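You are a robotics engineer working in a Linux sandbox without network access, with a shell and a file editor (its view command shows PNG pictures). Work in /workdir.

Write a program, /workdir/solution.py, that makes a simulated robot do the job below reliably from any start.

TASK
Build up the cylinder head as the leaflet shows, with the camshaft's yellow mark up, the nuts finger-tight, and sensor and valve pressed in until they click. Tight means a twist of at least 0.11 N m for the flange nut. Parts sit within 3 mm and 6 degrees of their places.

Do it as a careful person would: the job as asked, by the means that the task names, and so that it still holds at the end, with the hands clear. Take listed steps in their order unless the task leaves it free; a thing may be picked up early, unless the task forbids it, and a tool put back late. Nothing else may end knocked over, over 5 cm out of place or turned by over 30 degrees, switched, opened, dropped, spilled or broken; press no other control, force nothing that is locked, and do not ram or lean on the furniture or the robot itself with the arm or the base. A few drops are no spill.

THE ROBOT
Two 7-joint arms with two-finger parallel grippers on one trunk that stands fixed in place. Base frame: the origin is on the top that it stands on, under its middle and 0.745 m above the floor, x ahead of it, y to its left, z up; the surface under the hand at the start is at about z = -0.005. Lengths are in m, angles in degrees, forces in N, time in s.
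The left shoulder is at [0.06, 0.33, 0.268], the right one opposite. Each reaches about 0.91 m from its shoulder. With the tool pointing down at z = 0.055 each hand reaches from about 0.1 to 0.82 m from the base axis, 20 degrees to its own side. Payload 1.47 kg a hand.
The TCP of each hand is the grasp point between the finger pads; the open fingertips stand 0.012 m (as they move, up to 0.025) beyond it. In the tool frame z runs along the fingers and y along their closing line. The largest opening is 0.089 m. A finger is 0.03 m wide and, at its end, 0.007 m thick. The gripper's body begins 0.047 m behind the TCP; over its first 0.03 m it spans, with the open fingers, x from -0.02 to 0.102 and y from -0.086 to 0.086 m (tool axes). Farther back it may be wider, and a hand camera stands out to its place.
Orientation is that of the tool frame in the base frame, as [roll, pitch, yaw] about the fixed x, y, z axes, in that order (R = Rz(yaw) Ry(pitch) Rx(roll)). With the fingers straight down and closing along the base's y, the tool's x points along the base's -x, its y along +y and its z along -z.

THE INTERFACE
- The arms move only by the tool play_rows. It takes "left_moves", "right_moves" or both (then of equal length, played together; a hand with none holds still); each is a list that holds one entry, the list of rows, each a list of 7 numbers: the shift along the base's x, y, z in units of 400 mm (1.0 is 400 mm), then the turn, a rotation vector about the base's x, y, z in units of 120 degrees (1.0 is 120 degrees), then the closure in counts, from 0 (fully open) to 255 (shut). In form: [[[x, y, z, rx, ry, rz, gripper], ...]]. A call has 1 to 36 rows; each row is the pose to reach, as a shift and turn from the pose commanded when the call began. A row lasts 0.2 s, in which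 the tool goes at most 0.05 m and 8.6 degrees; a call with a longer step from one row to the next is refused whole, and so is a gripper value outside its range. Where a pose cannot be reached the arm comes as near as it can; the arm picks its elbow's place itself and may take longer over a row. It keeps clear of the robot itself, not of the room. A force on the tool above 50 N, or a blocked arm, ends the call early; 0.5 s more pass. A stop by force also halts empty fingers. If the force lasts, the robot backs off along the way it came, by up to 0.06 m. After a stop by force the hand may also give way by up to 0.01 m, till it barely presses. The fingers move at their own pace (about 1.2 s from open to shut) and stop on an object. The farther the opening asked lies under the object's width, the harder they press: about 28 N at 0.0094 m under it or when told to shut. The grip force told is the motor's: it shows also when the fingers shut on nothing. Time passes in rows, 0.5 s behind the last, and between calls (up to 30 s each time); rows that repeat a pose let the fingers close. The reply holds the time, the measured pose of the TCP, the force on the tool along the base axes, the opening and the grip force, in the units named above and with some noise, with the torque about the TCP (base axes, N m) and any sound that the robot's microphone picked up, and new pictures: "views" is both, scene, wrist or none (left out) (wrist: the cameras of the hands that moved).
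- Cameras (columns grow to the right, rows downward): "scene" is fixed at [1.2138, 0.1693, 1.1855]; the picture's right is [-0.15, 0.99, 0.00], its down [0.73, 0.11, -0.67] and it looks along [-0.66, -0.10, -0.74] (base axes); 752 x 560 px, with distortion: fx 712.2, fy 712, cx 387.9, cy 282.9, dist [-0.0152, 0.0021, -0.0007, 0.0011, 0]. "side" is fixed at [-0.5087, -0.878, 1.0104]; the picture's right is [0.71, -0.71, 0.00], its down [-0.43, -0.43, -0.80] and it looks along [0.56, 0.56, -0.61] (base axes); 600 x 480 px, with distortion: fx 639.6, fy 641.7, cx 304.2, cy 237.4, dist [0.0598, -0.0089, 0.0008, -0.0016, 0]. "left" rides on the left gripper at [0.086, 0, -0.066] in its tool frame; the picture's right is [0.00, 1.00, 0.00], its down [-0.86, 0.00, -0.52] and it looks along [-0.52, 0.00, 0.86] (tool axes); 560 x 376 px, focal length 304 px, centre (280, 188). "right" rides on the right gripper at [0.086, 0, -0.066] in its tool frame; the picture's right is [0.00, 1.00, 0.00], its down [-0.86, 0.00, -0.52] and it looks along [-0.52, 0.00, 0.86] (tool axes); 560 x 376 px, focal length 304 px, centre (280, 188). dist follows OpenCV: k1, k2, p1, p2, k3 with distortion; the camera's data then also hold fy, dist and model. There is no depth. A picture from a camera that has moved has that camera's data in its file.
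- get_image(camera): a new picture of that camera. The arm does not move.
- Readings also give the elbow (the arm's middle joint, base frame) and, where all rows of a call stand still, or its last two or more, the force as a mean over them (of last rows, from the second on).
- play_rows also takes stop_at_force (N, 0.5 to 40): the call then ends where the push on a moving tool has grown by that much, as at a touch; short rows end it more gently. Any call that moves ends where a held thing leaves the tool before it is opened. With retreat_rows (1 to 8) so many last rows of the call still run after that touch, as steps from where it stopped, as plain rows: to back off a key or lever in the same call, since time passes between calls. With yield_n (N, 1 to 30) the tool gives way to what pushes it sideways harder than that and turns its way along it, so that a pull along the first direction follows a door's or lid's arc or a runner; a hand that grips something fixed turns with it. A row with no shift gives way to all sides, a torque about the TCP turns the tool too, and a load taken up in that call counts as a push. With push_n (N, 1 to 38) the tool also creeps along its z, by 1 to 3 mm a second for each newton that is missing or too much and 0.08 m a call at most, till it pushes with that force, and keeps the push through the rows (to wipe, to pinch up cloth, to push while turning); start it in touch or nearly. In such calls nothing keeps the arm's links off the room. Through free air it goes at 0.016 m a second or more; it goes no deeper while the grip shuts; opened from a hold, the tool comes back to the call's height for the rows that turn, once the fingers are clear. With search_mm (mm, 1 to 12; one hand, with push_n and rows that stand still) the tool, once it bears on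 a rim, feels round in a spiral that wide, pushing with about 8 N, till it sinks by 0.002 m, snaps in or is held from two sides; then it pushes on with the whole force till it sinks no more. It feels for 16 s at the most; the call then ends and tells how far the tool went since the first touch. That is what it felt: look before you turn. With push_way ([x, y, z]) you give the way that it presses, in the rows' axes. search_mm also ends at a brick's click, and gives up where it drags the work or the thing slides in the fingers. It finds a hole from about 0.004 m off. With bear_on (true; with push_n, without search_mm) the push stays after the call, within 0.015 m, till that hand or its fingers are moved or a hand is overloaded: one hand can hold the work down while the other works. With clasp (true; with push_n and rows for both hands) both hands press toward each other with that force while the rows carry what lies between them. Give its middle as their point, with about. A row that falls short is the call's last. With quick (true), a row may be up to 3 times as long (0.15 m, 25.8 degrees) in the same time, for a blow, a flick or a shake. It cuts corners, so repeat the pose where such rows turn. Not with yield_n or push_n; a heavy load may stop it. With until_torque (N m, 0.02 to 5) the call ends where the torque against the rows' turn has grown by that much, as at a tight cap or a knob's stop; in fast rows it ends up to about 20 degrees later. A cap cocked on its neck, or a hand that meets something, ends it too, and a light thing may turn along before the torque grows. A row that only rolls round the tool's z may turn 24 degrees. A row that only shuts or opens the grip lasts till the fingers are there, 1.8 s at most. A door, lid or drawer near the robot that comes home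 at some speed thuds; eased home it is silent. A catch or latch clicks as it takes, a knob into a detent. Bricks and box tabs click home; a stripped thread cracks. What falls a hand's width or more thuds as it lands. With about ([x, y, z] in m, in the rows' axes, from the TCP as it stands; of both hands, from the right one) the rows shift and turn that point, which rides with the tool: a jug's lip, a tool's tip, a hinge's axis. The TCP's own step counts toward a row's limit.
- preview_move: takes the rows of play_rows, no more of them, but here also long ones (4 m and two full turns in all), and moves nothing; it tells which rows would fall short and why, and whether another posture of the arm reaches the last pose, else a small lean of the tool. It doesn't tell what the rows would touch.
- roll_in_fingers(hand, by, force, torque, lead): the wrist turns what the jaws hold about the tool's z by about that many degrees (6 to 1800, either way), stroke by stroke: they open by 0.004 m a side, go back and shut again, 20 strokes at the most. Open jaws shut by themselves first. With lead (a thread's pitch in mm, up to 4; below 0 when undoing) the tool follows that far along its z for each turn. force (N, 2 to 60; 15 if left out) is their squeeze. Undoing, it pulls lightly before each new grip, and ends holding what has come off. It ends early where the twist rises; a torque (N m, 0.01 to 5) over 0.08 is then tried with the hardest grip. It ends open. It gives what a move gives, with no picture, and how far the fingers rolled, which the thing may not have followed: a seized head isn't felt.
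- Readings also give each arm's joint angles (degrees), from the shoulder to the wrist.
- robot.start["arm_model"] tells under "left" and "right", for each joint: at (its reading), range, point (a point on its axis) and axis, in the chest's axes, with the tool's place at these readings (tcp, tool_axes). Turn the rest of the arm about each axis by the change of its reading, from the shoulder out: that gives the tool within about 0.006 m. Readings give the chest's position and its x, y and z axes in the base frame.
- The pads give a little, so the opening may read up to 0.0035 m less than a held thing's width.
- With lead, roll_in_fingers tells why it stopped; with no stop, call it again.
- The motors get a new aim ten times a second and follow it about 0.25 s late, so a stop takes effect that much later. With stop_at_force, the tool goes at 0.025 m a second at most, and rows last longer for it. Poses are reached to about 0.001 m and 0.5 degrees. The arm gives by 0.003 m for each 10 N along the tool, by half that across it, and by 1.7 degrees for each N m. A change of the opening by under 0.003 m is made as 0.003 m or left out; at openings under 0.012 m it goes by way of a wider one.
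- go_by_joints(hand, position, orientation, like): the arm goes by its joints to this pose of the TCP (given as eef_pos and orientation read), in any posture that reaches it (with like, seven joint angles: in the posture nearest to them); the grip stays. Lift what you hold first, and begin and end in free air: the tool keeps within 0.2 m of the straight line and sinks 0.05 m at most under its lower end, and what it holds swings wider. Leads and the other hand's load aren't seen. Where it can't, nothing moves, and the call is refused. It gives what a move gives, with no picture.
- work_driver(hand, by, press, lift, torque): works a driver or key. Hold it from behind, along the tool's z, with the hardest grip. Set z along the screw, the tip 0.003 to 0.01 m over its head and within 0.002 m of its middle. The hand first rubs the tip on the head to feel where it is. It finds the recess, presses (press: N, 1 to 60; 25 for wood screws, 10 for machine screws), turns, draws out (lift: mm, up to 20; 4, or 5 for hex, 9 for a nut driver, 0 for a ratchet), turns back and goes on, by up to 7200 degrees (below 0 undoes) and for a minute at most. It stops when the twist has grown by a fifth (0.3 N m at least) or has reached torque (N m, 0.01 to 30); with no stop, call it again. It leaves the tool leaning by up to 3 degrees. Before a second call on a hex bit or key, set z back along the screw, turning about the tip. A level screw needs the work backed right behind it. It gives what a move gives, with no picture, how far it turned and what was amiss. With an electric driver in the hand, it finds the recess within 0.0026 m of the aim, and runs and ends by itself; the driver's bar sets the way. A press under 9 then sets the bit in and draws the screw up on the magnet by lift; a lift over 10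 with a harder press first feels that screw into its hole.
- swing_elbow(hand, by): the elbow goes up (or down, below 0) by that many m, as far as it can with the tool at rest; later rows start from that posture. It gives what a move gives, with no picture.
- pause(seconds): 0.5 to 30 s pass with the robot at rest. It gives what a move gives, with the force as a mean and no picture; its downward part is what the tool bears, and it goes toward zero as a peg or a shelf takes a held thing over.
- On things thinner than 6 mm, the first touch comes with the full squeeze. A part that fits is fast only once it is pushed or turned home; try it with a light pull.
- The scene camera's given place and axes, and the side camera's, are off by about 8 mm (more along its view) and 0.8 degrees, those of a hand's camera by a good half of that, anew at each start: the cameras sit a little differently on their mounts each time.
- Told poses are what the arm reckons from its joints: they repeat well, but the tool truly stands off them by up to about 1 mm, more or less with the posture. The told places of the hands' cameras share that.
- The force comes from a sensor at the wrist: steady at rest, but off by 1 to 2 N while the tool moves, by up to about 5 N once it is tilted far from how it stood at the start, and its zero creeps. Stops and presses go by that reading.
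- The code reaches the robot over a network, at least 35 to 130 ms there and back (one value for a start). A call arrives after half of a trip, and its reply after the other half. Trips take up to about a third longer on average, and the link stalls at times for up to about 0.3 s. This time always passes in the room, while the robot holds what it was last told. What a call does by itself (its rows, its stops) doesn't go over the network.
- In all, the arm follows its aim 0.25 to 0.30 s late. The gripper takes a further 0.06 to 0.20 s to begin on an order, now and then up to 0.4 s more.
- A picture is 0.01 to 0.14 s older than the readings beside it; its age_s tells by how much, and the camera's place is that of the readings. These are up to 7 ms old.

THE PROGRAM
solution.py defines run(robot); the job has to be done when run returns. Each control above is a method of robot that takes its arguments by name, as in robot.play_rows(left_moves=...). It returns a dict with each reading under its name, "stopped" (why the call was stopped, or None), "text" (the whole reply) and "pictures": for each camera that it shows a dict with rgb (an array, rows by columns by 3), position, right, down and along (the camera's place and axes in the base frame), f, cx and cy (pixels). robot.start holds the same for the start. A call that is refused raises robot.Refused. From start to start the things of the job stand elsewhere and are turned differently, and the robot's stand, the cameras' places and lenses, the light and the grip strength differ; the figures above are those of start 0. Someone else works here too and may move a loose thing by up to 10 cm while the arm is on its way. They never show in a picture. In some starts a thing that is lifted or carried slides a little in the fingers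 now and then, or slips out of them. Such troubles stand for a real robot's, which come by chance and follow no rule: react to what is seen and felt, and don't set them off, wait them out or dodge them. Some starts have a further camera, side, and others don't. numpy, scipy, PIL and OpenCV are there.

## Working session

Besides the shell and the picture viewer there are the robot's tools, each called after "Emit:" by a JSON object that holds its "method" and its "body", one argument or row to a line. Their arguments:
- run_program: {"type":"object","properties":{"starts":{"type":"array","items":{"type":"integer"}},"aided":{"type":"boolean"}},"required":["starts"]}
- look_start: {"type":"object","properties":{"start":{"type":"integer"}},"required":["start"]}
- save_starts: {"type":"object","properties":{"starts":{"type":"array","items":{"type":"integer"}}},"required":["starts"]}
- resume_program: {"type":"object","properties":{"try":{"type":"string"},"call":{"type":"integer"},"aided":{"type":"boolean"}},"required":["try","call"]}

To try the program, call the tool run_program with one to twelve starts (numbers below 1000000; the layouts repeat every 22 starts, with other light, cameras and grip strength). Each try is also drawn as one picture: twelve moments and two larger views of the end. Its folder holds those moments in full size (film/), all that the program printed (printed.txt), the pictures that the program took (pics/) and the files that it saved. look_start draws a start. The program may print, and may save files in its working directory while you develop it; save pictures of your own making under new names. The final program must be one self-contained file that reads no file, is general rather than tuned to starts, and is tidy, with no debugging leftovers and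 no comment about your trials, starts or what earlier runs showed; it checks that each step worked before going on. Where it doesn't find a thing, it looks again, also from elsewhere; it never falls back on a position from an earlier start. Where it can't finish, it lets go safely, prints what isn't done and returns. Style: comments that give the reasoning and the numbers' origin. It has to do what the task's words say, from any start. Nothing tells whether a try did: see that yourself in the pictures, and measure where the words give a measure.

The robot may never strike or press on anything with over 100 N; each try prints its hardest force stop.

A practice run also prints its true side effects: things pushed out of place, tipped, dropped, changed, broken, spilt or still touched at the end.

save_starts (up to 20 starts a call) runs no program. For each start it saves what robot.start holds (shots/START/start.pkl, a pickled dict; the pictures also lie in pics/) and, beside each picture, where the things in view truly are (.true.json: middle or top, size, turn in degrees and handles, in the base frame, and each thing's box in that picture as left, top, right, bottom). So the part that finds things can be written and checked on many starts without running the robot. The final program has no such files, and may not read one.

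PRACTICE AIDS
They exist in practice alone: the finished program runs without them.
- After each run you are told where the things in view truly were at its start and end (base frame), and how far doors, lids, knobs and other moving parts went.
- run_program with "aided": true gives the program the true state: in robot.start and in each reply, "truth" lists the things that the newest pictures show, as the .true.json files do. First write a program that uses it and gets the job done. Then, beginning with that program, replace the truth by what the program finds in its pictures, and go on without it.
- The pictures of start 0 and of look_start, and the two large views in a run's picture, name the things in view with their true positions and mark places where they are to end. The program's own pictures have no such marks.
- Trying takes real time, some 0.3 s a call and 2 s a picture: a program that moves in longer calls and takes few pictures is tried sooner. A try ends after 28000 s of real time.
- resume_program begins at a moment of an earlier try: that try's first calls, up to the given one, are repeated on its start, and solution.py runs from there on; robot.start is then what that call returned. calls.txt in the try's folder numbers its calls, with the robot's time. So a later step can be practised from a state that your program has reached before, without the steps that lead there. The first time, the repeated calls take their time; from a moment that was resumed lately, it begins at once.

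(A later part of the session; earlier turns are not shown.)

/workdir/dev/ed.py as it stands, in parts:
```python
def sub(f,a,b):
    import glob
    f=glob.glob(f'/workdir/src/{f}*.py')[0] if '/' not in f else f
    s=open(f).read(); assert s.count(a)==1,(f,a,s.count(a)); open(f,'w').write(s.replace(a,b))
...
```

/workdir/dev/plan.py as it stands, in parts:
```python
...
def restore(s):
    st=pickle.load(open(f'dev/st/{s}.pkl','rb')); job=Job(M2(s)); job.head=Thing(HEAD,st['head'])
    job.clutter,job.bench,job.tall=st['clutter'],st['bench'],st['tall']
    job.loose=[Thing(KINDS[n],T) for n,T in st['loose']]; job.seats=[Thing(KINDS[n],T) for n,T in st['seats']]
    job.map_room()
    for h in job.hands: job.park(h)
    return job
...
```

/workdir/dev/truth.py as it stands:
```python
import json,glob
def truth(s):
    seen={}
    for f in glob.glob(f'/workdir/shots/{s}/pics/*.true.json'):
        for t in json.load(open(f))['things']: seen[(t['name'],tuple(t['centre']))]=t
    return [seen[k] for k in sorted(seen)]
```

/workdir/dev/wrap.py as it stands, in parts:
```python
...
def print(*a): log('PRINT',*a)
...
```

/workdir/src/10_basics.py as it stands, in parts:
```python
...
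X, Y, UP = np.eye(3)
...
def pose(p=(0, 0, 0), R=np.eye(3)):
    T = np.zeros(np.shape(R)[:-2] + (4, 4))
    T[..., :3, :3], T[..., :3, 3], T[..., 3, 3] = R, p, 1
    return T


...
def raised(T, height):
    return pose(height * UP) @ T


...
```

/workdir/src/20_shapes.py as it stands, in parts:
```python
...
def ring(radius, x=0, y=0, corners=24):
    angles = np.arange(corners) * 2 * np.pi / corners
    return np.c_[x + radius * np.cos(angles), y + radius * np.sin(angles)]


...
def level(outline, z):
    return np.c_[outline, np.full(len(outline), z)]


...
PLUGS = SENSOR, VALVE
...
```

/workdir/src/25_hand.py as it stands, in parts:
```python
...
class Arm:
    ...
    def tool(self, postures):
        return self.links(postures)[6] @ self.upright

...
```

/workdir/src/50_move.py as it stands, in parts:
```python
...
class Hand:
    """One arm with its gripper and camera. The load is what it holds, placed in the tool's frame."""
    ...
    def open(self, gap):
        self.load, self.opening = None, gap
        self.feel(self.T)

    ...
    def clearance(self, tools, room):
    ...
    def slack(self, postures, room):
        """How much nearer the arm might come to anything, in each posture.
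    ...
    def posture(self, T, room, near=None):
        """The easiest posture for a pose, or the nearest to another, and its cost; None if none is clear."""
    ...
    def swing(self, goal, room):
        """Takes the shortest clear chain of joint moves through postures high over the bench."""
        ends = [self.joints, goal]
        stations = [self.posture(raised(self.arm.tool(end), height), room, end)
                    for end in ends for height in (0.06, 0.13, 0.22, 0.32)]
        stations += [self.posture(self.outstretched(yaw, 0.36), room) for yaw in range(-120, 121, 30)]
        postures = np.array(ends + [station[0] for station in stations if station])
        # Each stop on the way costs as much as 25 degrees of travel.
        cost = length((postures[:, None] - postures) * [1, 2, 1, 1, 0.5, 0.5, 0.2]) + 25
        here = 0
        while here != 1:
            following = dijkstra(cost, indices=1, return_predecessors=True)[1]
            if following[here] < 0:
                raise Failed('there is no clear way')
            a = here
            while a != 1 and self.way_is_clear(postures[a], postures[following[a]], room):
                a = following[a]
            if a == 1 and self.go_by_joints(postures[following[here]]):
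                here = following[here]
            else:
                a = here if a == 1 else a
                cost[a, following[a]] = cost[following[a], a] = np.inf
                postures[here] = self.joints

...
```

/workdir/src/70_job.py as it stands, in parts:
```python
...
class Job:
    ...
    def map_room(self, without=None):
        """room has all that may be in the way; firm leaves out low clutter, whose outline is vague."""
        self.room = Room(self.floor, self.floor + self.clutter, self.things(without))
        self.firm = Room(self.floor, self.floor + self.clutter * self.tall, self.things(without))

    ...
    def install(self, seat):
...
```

```bash
cd /workdir && sed -n 260,490p src/70_job.py
```

```text
        hand.move(raised(T, HOVER))
        self.reach_down(hand, T)
        hand.open(0)
        if part.shape is CAMSHAFT and grasp.width > 0.03:
            self.square_up(hand, T, part)
        if not -0.003 < hand.gap - grasp.width < (0.002 if is_round(part) else 0.005):
            self.let_go(hand, grasp.opening)
            self.forget(part, f'the fingers did not meet the {part.shape.name} as expected')
        self.loose.remove(part)
        hand.load, self.picked_at = Thing(part.shape, inverse(grip)), hand.T
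        hand.move(raised(hand.T, HOVER), 0.012)
        self.check_load(hand)

    def forget(self, part, why):
        self.loose.remove(part)
        self.mistaken.append(part)
        raise Lost(why, part.at)

    def square_up(self, hand, T, shaft):
        """Rolls the grip about the camshaft until both lobes bear: the jaws then close to 30.4 mm."""
        def grip_at(angle):
            hand.open(0.038)
            hand.move(shaft.T @ spin(UP, angle) @ inverse(shaft.T) @ T)
            hand.open(0)
            return hand.gap

        gaps = {0: hand.gap}
        while hand.gap > 0.03055:
            best = min(gaps, key=gaps.get)
            untried = [angle for angle in (best - 2.5, best + 2.5) if angle not in gaps and abs(angle) < 11]
            angle = untried[0] if untried else best
            gaps[angle] = grip_at(angle)
            if not untried:
                break

    def check_load(self, hand):
        """A slide of 3 mm is made up for by feel, and so is a turn that moves the ends by as much."""
        part, (x, y, z) = hand.held, hand.T[:3, :3].T
        twists = np.r_[np.c_[[3 * x, y, 3 * z], np.zeros((3, 3))] * MM,
                       freedom(turns=[(y, 2 if part.shape is CAMSHAFT else 5)])]
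        if fit(part, [hand.look()], twists)[0] < 0.33:
            raise Failed(f'the {part.shape.name} has shifted in the fingers')

    def let_go(self, hand, opening):
        hand.open(opening)
        hand.move(raised(hand.T, HOVER), 0.015)

    def lay_down(self, hand, T):
        self.hover(hand, T)
        hand.lower(raised(T, 0.006), 0.005)
        if hand.lower(T, 0.002) > 0.015:
            hand.move(raised(hand.T, HOVER))
            raise Failed('the place to lay the part down is not free')
        self.loose.insert(0, Thing(hand.load.shape, T @ hand.load.T))
        self.let_go(hand, hand.gap + 0.008)

    def shift(self, parts, seat):
        """Moves one of the parts to where it can be taken better, turning it over if need be."""
        for turn_over, part in itertools.product((True, False), parts):
            if turn_over and lies_right(part):
                continue
            self.map_room(without=part)
            for hand, grasp in self.choices(handling_grasps(part, heading(self.head.T[:, 0])), self.hands):
                best = None
                for T in self.ways_down(part, hand, grasp, seat, turn_over):
                    good = self.way_to_fit([Thing(part.shape, T @ inverse(grasp.T) @ part.T)], seat)
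                    best = T if good or best is None else best
                    if good:
                        break
                if best is not None:
                    self.pick(part, hand, grasp)
                    return self.lay_down(hand, best)
        raise Failed(f'no {seat.shape.name} can be gripped')

    def fetch(self, seat):
        """Takes a part for the seat in hand, and returns that hand."""
        if not any(part.shape is seat.shape for part in self.loose):
            self.beware()
            self.survey()
        for _ in range(5):
            parts = [part for part in self.loose if part.shape is seat.shape]
            if not parts:
                raise Failed(f'no {seat.shape.name} was found')
            way = self.way_to_fit(parts, seat)
            if way:
                self.pick(*way)
                return way[1]
            self.shift(parts, seat)
        raise Failed(f'the {seat.shape.name} would not lie as it must')

    # ---- fitting

    def bring(self, seat, hand):
        """Takes the load to its seat and lowers it past the rim or onto the stud."""
        T = self.way_into(seat, hand, hand.load.T, hand.gap)
        if T is None:
            raise Failed('the place cannot be reached with this grip')
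        self.hover(hand, T)
        self.check_load(hand)
        rim, past = np.multiply(ENTRY[seat.shape], MM)
        self.reach_down(hand, raised(T, rim + 0.007))
        if hand.lower(raised(T, -0.002), 0.002) - 0.002 > past:
            hand.feel(hand.T, push_n=7, search_mm=4, push_way=[0, 0, -1])
            if (hand.T - T)[2, 3] > past:
                hand.move(raised(hand.T, HOVER), 0.015)
                raise Failed(f'the {seat.shape.name} did not go in')
        return T

    def tighten(self, hand, T):
        hand.load, touched = None, hand.T
        for _ in range(5):
            # M8 has a lead of 1.25 mm; the torque is well over the 0.11 N m that is asked.
            hand.call('roll_in_fingers', hand=hand.side, by=1000, lead=1.25, torque=0.2)
            tight = 'rose to the torque' in hand.reply['text']
            if tight or (hand.T - T)[2, 3] < -0.003:
                break
        # From the stud's tip to the cap it is 8 mm.
        seated = tight and (touched - hand.T)[2, 3] > 0.005
        self.let_go(hand, hand.gap)
        if not seated:
            raise Lost('the nut did not run down tight', T[:3, 3])

    def click_home(self, seat):
        """Presses on a plug's top with shut fingers: in the grip it would slide before it clicks."""
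        top = seat.at + seat.shape.corners[:, 2].max() * UP
        options = [Option(pose(top) @ pointing_down(yaw, tilt) @ pose(-fingertip(0) * UP), 0, 9 * abs(tilt))
                   for yaw in range(0, 360, 15) for tilt in (0, 8, -8)]
        self.map_room(without=seat)
        hand, option = next(self.choices(options, self.hands), (None, None))
        if not hand:
            raise Failed(f'the top of the {seat.shape.name} cannot be reached')
        hand.open(0)
        self.hover(hand, option.T)
        self.reach_down(hand, raised(option.T, 0.020))
        hand.lower(raised(option.T, -0.005), 0.002)
        # A push fit takes up to 35 N. Until it clicks, it stands 3 mm proud.
        clicked = hand.press(41, (hand.T - option.T)[2, 3] + 0.005)
        above = (hand.T - option.T)[2, 3]
        hand.move(raised(hand.T, HOVER))
        if above < -0.004:
            self.fitted.remove(seat)
            raise Lost(f'the {seat.shape.name} is not in its boss', seat.at)
        if not clicked and above > 0.0015:
            raise Failed(f'the {seat.shape.name} did not click')

    def check_camshaft(self, seat):
        """Looks at the sprocket's inner face, where the yellow mark runs from the shaft to the teeth."""
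        poses = [self.head.T @ looking_at((0, 0.17, 0.05), 0.16, yaw, -5) for yaw in (-90, -60, -120)]
        views = next(filter(None, (self.tour(self.hands[0], [T]) for T in poses)), None)
        if not views:
            raise Failed('the yellow mark cannot be looked at')
        shaft, angles = Thing(CAMSHAFT, seat.T), np.arange(-60, 61)
        share = recognise(shaft, views, self.things(seat))
        face = placed(shaft.T @ spin(UP, angles), np.array([(0, r, 194) for r in range(19, 24)]) * MM)
        yellow = (views[0].sample(views[0].project(face)) - views[0].camera.grey)[..., 2].mean(1) > 0.5
        if (share < 0.36 or length(shaft.at - seat.at) > 0.003
                or not yellow.any() or abs(np.median(angles[yellow])) > 5):
            self.fitted.remove(seat)
            self.loose.append(shaft)
            raise Failed('the camshaft does not lie in its bearings with the mark up')

    def put_back(self):
        """Lays down what a failed attempt has left in a hand, so that it is gripped afresh."""
        for hand in self.hands:
            if hand.load:
                self.map_room()
                part, grasp = Thing(hand.load.shape, self.picked_at @ hand.load.T), self.picked_at
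                spots = self.ways_down(part, hand, Option(grasp, 0, 0, hand.gap), part, False)
                unmoved = length((hand.T - grasp)[:2, 3]) < 0.003 and self.setbacks < 6
                self.lay_down(hand, grasp if unmoved else next(spots, grasp))

    def install(self, seat):
        self.put_back()
        if seat not in self.fitted:
            hand = self.fetch(seat)
            T = self.bring(seat, hand)
            if seat.shape is NUT:
                self.tighten(hand, T)
            else:
                # A plug stands by itself only once its sealing ring is in; the grip holds 25 N.
                hand.press(*((24, (hand.T - T)[2, 3] - 0.003) if seat.shape in PLUGS else (2, 0.002)))
                self.let_go(hand, hand.gap + 0.007)
            self.fitted.append(seat)
            self.map_room()
        if seat.shape in PLUGS:
            self.click_home(seat)
        elif seat.shape is CAMSHAFT:
            self.check_camshaft(seat)

    def persist(self, step, *arguments, attempts=12):
        """Tries a step until it works; returns whether it did."""
        lost = None
        for self.setbacks in range(attempts):
            try:
                if lost is not None:
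                    self.search(lost)
                step(*arguments)
                return True
            except (Failed, self.hands[0].robot.Refused) as trouble:
                print(f'Setback: {trouble.args[0]}.')
                lost = trouble.args[1] if isinstance(trouble, Lost) else None
        return False

    def begin(self):
        for hand in self.hands:
            self.park(hand)
        self.survey()

    def finish(self):
        self.put_back()
        if self.at_work:
            self.park(self.at_work)


def run(robot):
    job, done = Job(robot), 0
    if job.persist(job.begin, attempts=3):
        # A later step would cover up an earlier one, so the work ends at the first that fails.
        while done < len(LEAFLET) and job.persist(job.install, job.seats[done]):
            done += 1
    job.persist(job.finish)
    left = Counter(kind.name for kind, _ in LEAFLET[done:])
    print('Not done: ' + ', '.join(f'{count} x {name}' for name, count in left.items()) if left
          else 'The cylinder head is built up.')
```

```bash
cd /workdir && cat dev/plan.py dev/wrap.py dev/build.sh dev/ed.py dev/state.py; ls dev dev/st
```

```text
exec(open('dev/lib.py').read()); exec(open('dev/mock.py').read())
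KINDS={k.name:k for k in(INLET,EXHAUST,CAP,NUT,SENSOR,VALVE,CAMSHAFT)}
class M2(Mock):
    width=0
    def play_rows(s,views=None,stop_at_force=None,push_n=None,search_mm=None,push_way=None,**k):
        r=Mock.play_rows(s,**k); h='left' if 'left_moves' in k else 'right'
        if r[h+'_finger_gap']<s.width: r[h+'_finger_gap']=s.width; s.held=True
        elif getattr(s,'held',0): s.width=0; s.held=False
        r['text']='heard: snap'; r['stopped']=None; return r
    def roll_in_fingers(s,hand,**k):
        s.r=dict(s.r); s.r['text']='rose to the torque'; s.r[hand+'_finger_gap']=.021; s.width=0; s.held=False; return s.r
def restore(s):
    st=pickle.load(open(f'dev/st/{s}.pkl','rb')); job=Job(M2(s)); job.head=Thing(HEAD,st['head'])
    job.clutter,job.bench,job.tall=st['clutter'],st['bench'],st['tall']
    job.loose=[Thing(KINDS[n],T) for n,T in st['loose']]; job.seats=[Thing(KINDS[n],T) for n,T in st['seats']]
    job.map_room()
    for h in job.hands: job.park(h)
    return job
def ypr(T):
    z=T[:3,2]; return f'yaw {heading(np.cross(-UP,T[:3,1])*-1):.0f} lean {np.degrees(np.arccos(min(1,-z[2])))*np.sign(-T[2,0]+1e-6):.0f}'
real_fit=fit; Hand.look=lambda s:None
fit=lambda *a,**k:(1,100); Job.check_camshaft=lambda *a:0; Job.tighten=lambda s,h,T:s.let_go(h,.02)
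_pick,_lay,_bring=Job.pick,Job.lay_down,Job.bring
VERB=len(sys.argv)==2
def pick(s,part,hand,g):
    s.map_room(part); c=s.crowding(g)
    if VERB or c>60: print('  pick',part.shape.name,part.at.round(3),hand.side,ypr(g.T),'open+',round((g.opening-g.width)*1e3),'crowd',round(c))
    o=Hand.open
    def op(h,gap):
        if gap==0 and h is hand and length(h.T[:3,3]-g.T[:3,3])<.01: h.robot.width=g.width
        o(h,gap)
    Hand.open=op
    try:_pick(s,part,hand,g)
    finally: Hand.open=o
def lay(s,hand,T): print('  LAY',hand.load.shape.name,T[:3,3].round(3),ypr(T)); _lay(s,hand,T)
def bring(s,seat,hand):
    T=_bring(s,seat,hand)
    if VERB: print('  into',ypr(T),'crowd',round(s.crowding(Option(T,hand.gap+.007))),hand.joints.round(),'cpu',round(time.process_time()))
    return T
Job.pick,Job.lay_down,Job.bring=pick,lay,bring
if __name__=='__main__':
  for s in map(int,sys.argv[1:]):
    t=time.process_time(); job=restore(s); print('layout',s)
    def nosurvey(): raise Failed('survey')
    job.survey=nosurvey
    for seat in job.seats:
        try: job.install(seat)
        except Failed as e:
            if 'boss' not in str(e): print('  FAILED',seat.shape.name,seat.at.round(3),e)
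            for h in job.hands: h.open(.05)
            if seat not in job.fitted: job.fitted.append(seat)
    c=Counter(job.hands[0].robot.calls); print('  cpu',round(time.process_time()-t),dict(c),flush=True)
def load_state(path):
    st=pickle.load(open('/workdir/runs/'+path,'rb')); n=int(re.search(r'start(\d+)',path)[1])
    job=Job(M2(n%22)); job.head=Thing(HEAD,st['head']); job.clutter,job.bench,job.tall=st['clutter'],st['bench'],st['tall']
    job.loose=[Thing(KINDS[n],T) for n,T in st['loose']]; job.seats=[Thing(KINDS[n],T) for n,T in st['seats']]; job.fitted=[job.seats[k] for k in st['fitted']]
    for h,c in zip(job.hands,st['cams']): h.camera.__dict__.update(c)
    job.map_room()
    for h in job.hands: job.park(h)
    return job
def run_views(run,last=None):
    job=load_state(run+'/state00.pkl'); cams={h.side:h.camera for h in job.hands}
    for f in sorted(glob.glob(f'/workdir/runs/{run}/v*.png')):
        d=json.load(open(f[:-4]+'.json'))
        if last is None or d['stack'][-1] in last:
            v=load_view(f,cams); v.d=d; yield job,v


# ---- dev wrapper
import json, pickle, time, traceback
KINDS={k.name:k for k in(INLET,EXHAUST,CAP,NUT,SENSOR,VALVE,CAMSHAFT)}
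D={'n':0,'calls':0,'t':0,'job':None,'stack':[]}
def log(*a):
    with open('log.txt','a') as f: f.write(f"[{D['t']:.0f} c{D['calls']}] "+' '.join(str(x) for x in a)+'\n')
def mm(v): return (np.asarray(v)*1000).round(1).tolist()
def state(job):
    return dict(head=job.head.T,clutter=job.clutter,bench=job.bench,tall=job.tall,loose=[(p.shape.name,p.T) for p in job.loose],seats=[(p.shape.name,p.T) for p in job.seats],
      fitted=[job.seats.index(s) for s in job.fitted],cams=[h.camera.__dict__ for h in job.hands],resting=[h.resting for h in job.hands],at_work=job.at_work and job.at_work.side)
class Spy:
    def __init__(s,r): s._r=r; s.start=r.start; s.Refused=r.Refused
    def __getattr__(s,n):
        f=getattr(s._r,n)
        def g(**k):
            try: r=f(**k)
            except s.Refused as e: log('   refused',n,str(e)[:30],'from',D.get(k.get('hand')),'to',np.round(k.get('like',0)).tolist()); raise
            D['calls']+=1; D['t']=r.get('time',D['t'])
            if n!='preview_move':
                h=k.get('hand') or ('left' if 'left_moves' in k else 'right')
                D[h]=np.round(r[h+'_joint angles']).tolist()
                extra={a:b for a,b in k.items() if a in('stop_at_force','push_n','search_mm','by')}
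                heard=re.findall('heard:.*',r['text'])
                with open('moves.txt','a') as o: o.write(f"{D['calls']} {D['t']:.1f} {n} {h} {extra} p{mm(r[h+'_eef_pos'])} o{r[h+'_orientation']} F{r[h+'_ft_force']} M{r[h+'_torque']} g{r[h+'_finger_gap']} {r['stopped']} {heard}\n")
                if r['stopped'] or heard or n=='roll_in_fingers': log('  ',n,extra,'z',mm(r[h+'_eef_pos'][2]),'F',r[h+'_ft_force'],(r['stopped'] or ' '.join(re.findall('stopped:.*',r['text'])))[:70],*heard)
            return r
        return g
_look=Hand.look
def look(hand):
    v=_look(hand); c=hand.reply['pictures'][hand.side]; name=f"v{D['n']:03d}"; D['n']+=1; h=hand.side; job=D['job']
    cv2.imwrite(name+'.png',c['rgb'][:,:,::-1])
    d={k:np.asarray(x).tolist() for k,x in c.items() if k!='rgb'}
    d.update({'hand':h,h+'_pos':hand.reply[h+'_eef_pos'],h+'_ori':hand.reply[h+'_orientation'],h+'_gap':hand.gap,'stack':D['stack'],'mount':hand.camera.mount.tolist(),
      'load':hand.load and (hand.load.shape.name,hand.load.T.tolist()),'fitted':len(job.fitted),'truth':hand.reply.get('truth'),'loose':[(p.shape.name,p.T.tolist()) for p in job.loose]})
    json.dump(d,open(name+'.json','w')); v.name=name
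    return v
Hand.look=look
_fit=fit
def fit(thing,views,twists,others=()):
    T=thing.T; r=_fit(thing,views,twists,others)
    if 'spot_parts' not in D['stack'] and not D.get('quiet'): log('   fit',getattr(thing.shape,'name','head'),[v.name for v in views],'share %.2f px %d'%r,'moved',mm((thing.T-T)[:3,3]),'%.1f deg'%degrees_apart(T,thing.T))
    return r
_rec=recognise
def recognise(p,views,others):
    T=p.T; D['quiet']=1; r=_rec(p,views,others); D['quiet']=0
    log('   recognise',p.shape.name,views[0].name,'share %.2f'%r,'moved',mm((p.T-T)[:3,3]),'%.1f deg'%degrees_apart(T,p.T),'mark %.1f'%mark_angle(p) if p.shape is CAMSHAFT else ''); return r
def print(*a): log('PRINT',*a)
def trace(name,describe=None,after=None):
    f=getattr(Job,name,None)
    if not f: return
    def g(job,*a,**k):
        D['job']=job; D['stack']=D['stack']+[name]
        if describe: log(name,describe(job,*a))
        try: r=f(job,*a,**k)
        except Failed as e:
            raise
        finally: D['stack']=D['stack'][:-1]
        if after: after(job,r,*a)
        return r
    setattr(Job,name,g)
def ypr(T): return f"yaw {heading(np.cross(UP,T[:3,1])):.0f} lean {np.degrees(np.arccos(min(1,-T[2,2])))*np.sign(T[2,0]+1e-6):.0f}"
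def dump(job,*a): pickle.dump(state(job),open(f"state{len(job.fitted):02d}.pkl",'wb')); log('STATE',len(job.fitted),'cpu',round(time.process_time()))
trace('begin',None,dump); trace('install',lambda j,s:f'{s.shape.name} {mm(s.at)}',dump)
trace('survey',lambda j:''); trace('search',lambda j,p:mm(p)); trace('spot_parts',None,lambda j,r,*a:log('missing',{k.name:v for k,v in j.missing().items()},'odd',[(p.shape.name,mm(p.at),round(p.T[2,2],1)) for p in j.loose if not lies_right(p)]))
trace('pick',lambda j,p,h,g:f'{p.shape.name} {mm(p.at)} {h.side} {ypr(g.T)} w {mm(g.width)} open {mm(g.opening)}',lambda j,r,p,h,g:log('   gap',h.gap))
trace('lay_down',lambda j,h,T:f'{mm(T[:3,3])} {ypr(T)}')
trace('bring',None,lambda j,T,s,h:log('   brought',ypr(T),'off',mm((h.T-T)[:3,3]),'J',h.joints.round().tolist()))
for _n in('check_load','tighten','click_home','check_camshaft','finish'): trace(_n)
def restore(robot,path):
    st=pickle.load(open('/workdir/runs/'+path,'rb')); n=int(re.search(r'start(\d+)',path)[1])
    if 'arm_model' not in robot.start:
        s0=pickle.load(open(f'/workdir/shots/{n%22}/start.pkl','rb')); robot.start={**s0,**robot.start}
    job=D['job']=Job(robot); job.head=Thing(HEAD,st['head']); job.clutter,job.bench,job.tall=st['clutter'],st['bench'],st['tall']
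    job.loose=[Thing(KINDS[n],T) for n,T in st['loose']]; job.seats=[Thing(KINDS[n],T) for n,T in st['seats']]; job.fitted=[job.seats[k] for k in st['fitted']]
    for h,c,r in zip(job.hands,st['cams'],st['resting']):
        h.camera.__dict__.update(c); h.resting=r
        if h.side==st['at_work']: job.at_work=h
    job.map_room(); return job
_run=run
def run(robot):
    try: _run(Spy(robot))
    except Exception: log(traceback.format_exc()); raise
    log('END cpu',round(time.process_time()))
#!/bin/sh
cd /workdir && cat src/[0-9]*.py dev/wrap.py $1 > solution.py && python -c "import solution" && wc -l solution.py
def sub(f,a,b):
    import glob
    f=glob.glob(f'/workdir/src/{f}*.py')[0] if '/' not in f else f
    s=open(f).read(); assert s.count(a)==1,(f,a,s.count(a)); open(f,'w').write(s.replace(a,b))
def redef(f,name,new):
    import glob,re
    f=glob.glob(f'/workdir/src/{f}*.py')[0]; L=open(f).read().split('\n')
    i=[k for k,l in enumerate(L) if re.match(rf'\s*(def|class) {name}\b',l)]; assert len(i)==1,(name,i); i=i[0]
    ind=len(L[i])-len(L[i].lstrip()); j=i+1
    while j<len(L) and (not L[j].strip() or len(L[j])-len(L[j].lstrip())>ind): j+=1
    while not L[j-1].strip(): j-=1
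    if not new:
        while j<len(L) and not L[j].strip(): j+=1
    open(f,'w').write('\n'.join(L[:i]+(new.strip('\n').split('\n') if new else [])+L[j:]))
# builds the after-survey state of each layout from stored pictures
exec(open('dev/lib.py').read()); exec(open('dev/mock.py').read())
import os
os.makedirs('dev/st',exist_ok=True)
for s in map(int,sys.argv[1:]):
    t=time.process_time()
    job=Job(Mock(s%100)); V,_=load_survey(s,{h.side:h.camera for h in job.hands})
    far=[v for v in V[:20]]; near=V[20:]
    job.overview=lambda hand:[v for v in far if v.hand==hand.side]
    job.round_the_head=lambda hand:[v for v in near if v.hand==hand.side]
    job.survey()
    st=dict(head=job.head.T,clutter=job.clutter,bench=job.bench,tall=job.tall,loose=[(p.shape.name,p.T) for p in job.loose],seats=[(p.shape.name,p.T) for p in job.seats],cams=[h.camera.__dict__ for h in job.hands])
    pickle.dump(st,open(f'dev/st/{s%100}.pkl','wb')); print(s,len(job.loose),{k.name:v for k,v in job.missing().items()},round(time.process_time()-t),flush=True)
dev:
ba.py
ba0.pkl
base.py
body.py
build.sh
cal.pkl
e1.py
ed.py
fb2.py
fitbody.py
geo.py
hm.py
hm2.py
kin.py
last.sh
lib.py
mock.py
mont.py
ortho.py
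plan.py
pr.sh
pv.pkl
s1.py
st
state.py
t1.py
t2.py
t3.py
t4.py
t5.py
t6.py
t7.py
t8.py
t9.py
tk.py
truth.py
wrap.py
x1.py
x10.py
x11.py
x12.py
x13.py
x14.py
x15.py
x16.py
x2.py
x3.py
x4.py
x5.py
x6.py
x7.py
x8.py
x9.py

dev/st:
0.pkl
1.pkl
10.pkl
11.pkl
12.pkl
13.pkl
14.pkl
15.pkl
16.pkl
17.pkl
18.pkl
19.pkl
2.pkl
20.pkl
21.pkl
3.pkl
4.pkl
5.pkl
6.pkl
7.pkl
8.pkl
9.pkl
```

```bash
cd /workdir && cat dev/lib.py dev/mock.py && (time python dev/plan.py 0) 2>&1 | tail -30
```

```text
import glob,json,pickle,sys,time
for _f in sorted(glob.glob('/workdir/src/[0-9]*.py')): exec(compile(open(_f).read(),_f,'exec'))
sys.path.insert(0,'/workdir/dev')
from truth import truth
np.set_printoptions(precision=4,suppress=True,linewidth=170)
cv2.setNumThreads(1)
def load_view(f,cams):
    c=json.load(open(f[:-4]+'.json')); c['rgb']=cv2.imread(f)[:,:,::-1]; h=c['hand']
    T=pose(c[h+'_pos'],Rot.from_euler('xyz',c[h+'_ori'],degrees=True).as_matrix())
    v=View(c,cams[h],T,c[h+'_gap']); v.rgb=c['rgb']; v.name=f; v.hand=h; v.tool=T; return v
def load_survey(s,cams=None):
    cams=cams or {h:Camera() for h in('left','right')}
    return [load_view(f,cams) for f in sorted(glob.glob(f'/workdir/survey/{s}/v*.png'))],cams
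def table_z(s): return np.mean([t['centre'][2]-.013 for t in truth(s%100) if 'tappet' in t['name']])
def draw(view,things,others=(),scale=3,crop=None,colour=(0,0,255)):
    im=cv2.resize(view.rgb[:,:,::-1],None,fx=scale,fy=scale,interpolation=cv2.INTER_CUBIC)
    for t in things:
        a,b=t.shape.edges(placed(inverse(t.T),view.eye)); a,b=placed(t.T,a),placed(t.T,b)
        n=np.maximum(1,(length(view.project(a)-view.project(b))*scale/5).clip(0,300)).astype(int)
        P=np.concatenate([np.linspace(x,y,k,endpoint=False) for x,y,k in zip(a,b,n)])
        for u in view.project(P[view.sees(P,[t,*others])]): 
            x,y=np.rint((u+.5)*scale-.5).astype(int); im[y,x]=colour
    if crop:
        u=np.rint(view.project(things[0].at)*scale).astype(int); c=crop*scale
        im=cv2.getRectSubPix(im,(2*c,2*c),(float(u[0]),float(u[1])))
    return im
def sheet(ims,cols,out='v/m.png'):
    h=max(i.shape[0] for i in ims);w=max(i.shape[1] for i in ims); M=np.zeros((-(-len(ims)//cols)*h,cols*w,3),np.uint8)
    for k,i in enumerate(ims): M[k//cols*h:k//cols*h+i.shape[0],k%cols*w:k%cols*w+i.shape[1]]=i if i.ndim==3 else i[...,None]
    cv2.imwrite('/workdir/'+out,M)
class Mock:
    class Refused(Exception): pass
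    def __init__(s,n):
        s.n=n; s.start=pickle.load(open(f'/workdir/shots/{n}/start.pkl','rb')); s.r=dict(s.start); s.A={h:Arm(s.start,h) for h in('left','right')}
        s.q={h:np.array(s.start[h+'_joint angles']) for h in s.A}; s.calls=[]
        s.V=[(json.load(open(f[:-4]+'.json')),f) for f in sorted(glob.glob(f'/workdir/survey/{n}/v*.png'))]
    def rep(s,h):
        T=s.A[h].tool(s.q[h]); s.r=dict(s.r); s.r.update({h+'_eef_pos':T[:3,3].tolist(),h+'_orientation':Rot.from_matrix(T[:3,:3]).as_euler('xyz',True).tolist(),h+'_joint angles':s.q[h].tolist()}); return s.r
    def preview_move(s,**k): return {'text':'every row is in reach'}
    def play_rows(s,views=None,**k):
        h='left' if 'left_moves' in k else 'right'; T=s.A[h].tool(s.q[h])
        for r in k[h+'_moves'][0][-1:]:
            Q=s.A[h].postures(nudged(T,np.r_[np.array(r[:3])*.4,np.radians(r[3:6])*120]))
            s.q[h]=Q[length(Q-s.q[h]).argmin()]
        s.rep(h); s.r[h+'_finger_gap']=FULL_GAP*(1-r[6]/255); s.calls.append('r')
        if views:
            e=placed(s.A[h].tool(s.q[h]),CAMERA_AT); c,f=min((v for v in s.V if v[0]['hand']==h),key=lambda v:length(v[0]['position']-e))
            s.r['pictures']={h:{**{k:c[k] for k in('position','right','down','along','f','cx','cy')},'rgb':cv2.imread(f)[:,:,::-1]}}
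        return s.r
    def go_by_joints(s,hand,position,orientation,like):
        P=s.A[hand].tool(np.linspace(s.q[hand],like,20))[:,:3,3]; d=unit(P[-1]-P[0])
        if length(np.cross(P-P[0],d)).max()>.2 or P[:,2].min()<min(P[0,2],P[-1,2])-.05: s.calls.append('X'); raise s.Refused
        s.q[hand]=np.array(like); s.calls.append('J'); return s.rep(hand)
  into yaw -93 lean 0 crowd 1 [ 47. -10.   2. 143.   1.  47. -44.] cpu 24
  pick bearing cap [ 0.176 -0.196  0.008] right yaw 73 lean 0 open+ 12 crowd 0
  into yaw -3 lean 0 crowd 14 [ 51.  -8.   2. 135.   0.  53.  55.] cpu 26
  pick bearing cap [ 0.241 -0.266  0.008] left yaw -62 lean 0 open+ 12 crowd 0
  into yaw 177 lean 0 crowd 79 [  33.  -31.    1.  154.    0.   56. -149.] cpu 27
  pick bearing cap [ 0.506 -0.094  0.008] right yaw 70 lean 9 open+ 12 crowd 3
  LAY bearing cap [ 0.541 -0.037  0.025] yaw 160 lean 9
  pick bearing cap [ 0.55  -0.04   0.008] right yaw 160 lean 0 open+ 12 crowd 0
  into yaw 177 lean 0 crowd 4 [  34.  -33.   -0.  156.   -0.   57. -144.] cpu 30
  pick flange nut [ 0.439 -0.03   0.001] right yaw 0 lean 0 open+ 12 crowd 0
  into yaw -3 lean 0 crowd 18 [ 55. -11.   0. 136.   0.  55.  58.] cpu 31
  pick flange nut [ 0.275 -0.366  0.001] right yaw 120 lean 0 open+ 12 crowd 0
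  into yaw 177 lean 0 crowd 18 [  54.   -6.   -4.  130.   -1.   56. -127.] cpu 32
  pick flange nut [ 0.299 -0.265  0.001] right yaw -23 lean 0 open+ 12 crowd 0
  into yaw -3 lean 0 crowd 17 [ 66.  16.  -2. 103.   1.  61.  67.] cpu 33
  pick flange nut [ 0.3   -0.315  0.001] right yaw 126 lean 0 open+ 12 crowd 0
  into yaw 177 lean 0 crowd 16 [  60.   20.    0.   97.   -0.   62. -117.] cpu 33
  pick flange nut [ 0.352 -0.483  0.001] right yaw -71 lean 0 open+ 12 crowd 0
  into yaw 177 lean 0 crowd 17 [  37.  -39.   -0.  157.   -0.   62. -141.] cpu 34
  pick flange nut [ 0.17  -0.403  0.001] right yaw -49 lean 0 open+ 12 crowd 0
  into yaw -3 lean 0 crowd 17 [ 30. -30.   1. 151.   0.  58.  33.] cpu 36
  pick valve [0.223 0.185 0.006] right yaw 177 lean 0 open+ 12 crowd 7
  FAILED valve [0.268 0.081 0.123] there is no clear way
  pick sensor [0.278 0.489 0.009] left yaw -51 lean -45 open+ 12 crowd 4
  into yaw 177 lean 45 crowd 0 [117.   4. -35. 137. -60.  50. -55.] cpu 42
  cpu 42 {'J': 95, 'r': 326}

real	0m42.697s
user	0m42.777s
sys	0m0.112s
```

```bash
cd /workdir && cat > /tmp/a.py <<'E'
import sys; __name__='x'; sys.argv=['x','0']
exec(open('dev/plan.py').read())
job=restore(0)
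job.fitted=job.seats[:18]; job.loose=[p for p in job.loose if p.shape in PLUGS]; job.map_room()
_w=Hand.way_is_clear
def w(s,a,b,room):
    P=np.linspace(a,b,3+int(abs(b-a).max()/2)); c=s.clearance(s.arm.tool(P),room); sl=s.slack(P,room)
    r=_w(s,a,b,room)
    if not r: print('   blocked',a.round(),b.round(),'clr',c.min().round(3),c.argmin(),'slack',sl.min().round(4),sl.argmin(),len(P))
    return r
Hand.way_is_clear=w
job.at_work=job.hands[1]
try: job.install(job.seats[18])
except Failed as e: print(e)
E
python /tmp/a.py 2>&1 | head -60
```

```text
  pick valve [0.223 0.185 0.006] right yaw 177 lean 0 open+ 12 crowd 7
   blocked [-70. -31.  -0. 114.  -0.  97.   0.] [  73.   19.    1.  108.   -0.   53. -103.] clr 0.0 33 slack 0.0071 73 74
   blocked [-30. -20.  -0. 106.  -0.  94.   0.] [  73.   19.    1.  108.   -0.   53. -103.] clr 0.0 45 slack 0.0071 53 54
   blocked [-60. -20.  -0. 106.  -0.  94.   0.] [  73.   19.    1.  108.   -0.   53. -103.] clr 0.0 27 slack 0.0071 68 69
   blocked [  0. -20.  -0. 106.  -0.  94.   0.] [  73.   19.    1.  108.   -0.   53. -103.] clr 0.0 46 slack 0.0071 53 54
   blocked [-70. -26.  -0. 100.  -0. 106.   0.] [  73.   19.    1.  108.   -0.   53. -103.] clr 0.0 39 slack 0.0071 73 74
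   blocked [ 30. -20.  -0. 106.  -0.  94.   0.] [  73.   19.    1.  108.   -0.   53. -103.] clr 0.0 44 slack 0.0071 53 54
   blocked [  72.   14.    2.   79.   -0.   88. -103.] [  73.   19.    1.  108.   -0.   53. -103.] clr 0.028 19 slack -0.0422 8 20
   blocked [-70. -18.  -0.  79.  -0. 119.   0.] [  73.   19.    1.  108.   -0.   53. -103.] clr 0.0 65 slack 0.0071 73 74
   blocked [-90. -20.  -0. 106.  -0.  94.   0.] [  73.   19.    1.  108.   -0.   53. -103.] clr 0.0 41 slack 0.0071 83 84
   blocked [ 60. -20.  -0. 106.  -0.  94.   0.] [  73.   19.    1.  108.   -0.   53. -103.] clr 0.028 40 slack -0.0119 40 54
   blocked [ 90. -20.  -0. 106.  -0.  94.   0.] [  73.   19.    1.  108.   -0.   53. -103.] clr 0.028 53 slack -0.0419 29 54
   blocked [-120.  -20.   -0.  106.   -0.   94.    0.] [  73.   19.    1.  108.   -0.   53. -103.] clr 0.0 56 slack 0.0071 98 99
   blocked [  73.   25.    2.   44.   -1.  111. -103.] [  73.   19.    1.  108.   -0.   53. -103.] clr 0.028 33 slack -0.0629 20 34
there is no clear way
```

```bash
cd /workdir && cat > /tmp/e.py <<'E'
exec(open('dev/ed.py').read())
sub('50','''        stations = [self.posture(raised(self.arm.tool(end), height), room, end)
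                    for end in ends for height in (0.06, 0.13, 0.22, 0.32)]
''','''        steps = np.r_[np.outer((0.06, 0.13, 0.22, 0.32), UP), level(ring(0.12, corners=5), 0.08)]
        stations = [self.posture(pose(step) @ self.arm.tool(end), room, end)
                    for end in ends for step in steps]
''')
E
python /tmp/e.py; python /tmp/a.py 2>&1 | tail -4; dev/build.sh
```

```text
  pick valve [ 0.47  -0.04   0.006] right yaw -92 lean -45 open+ 12 crowd 0
   blocked [ 49.  45.   1.  78. -27.  95. 148.] [ 69.  -3.  15. 132. -52.  61. -63.] clr 0.007 84 slack 0.0235 81 108
  into yaw 177 lean 45 crowd 0 [ 44.   7.  40. 134. -63.  59. -50.] cpu 10
('the valve is not in its boss', array([0.2677, 0.0809, 0.123 ]))
1808 solution.py
```

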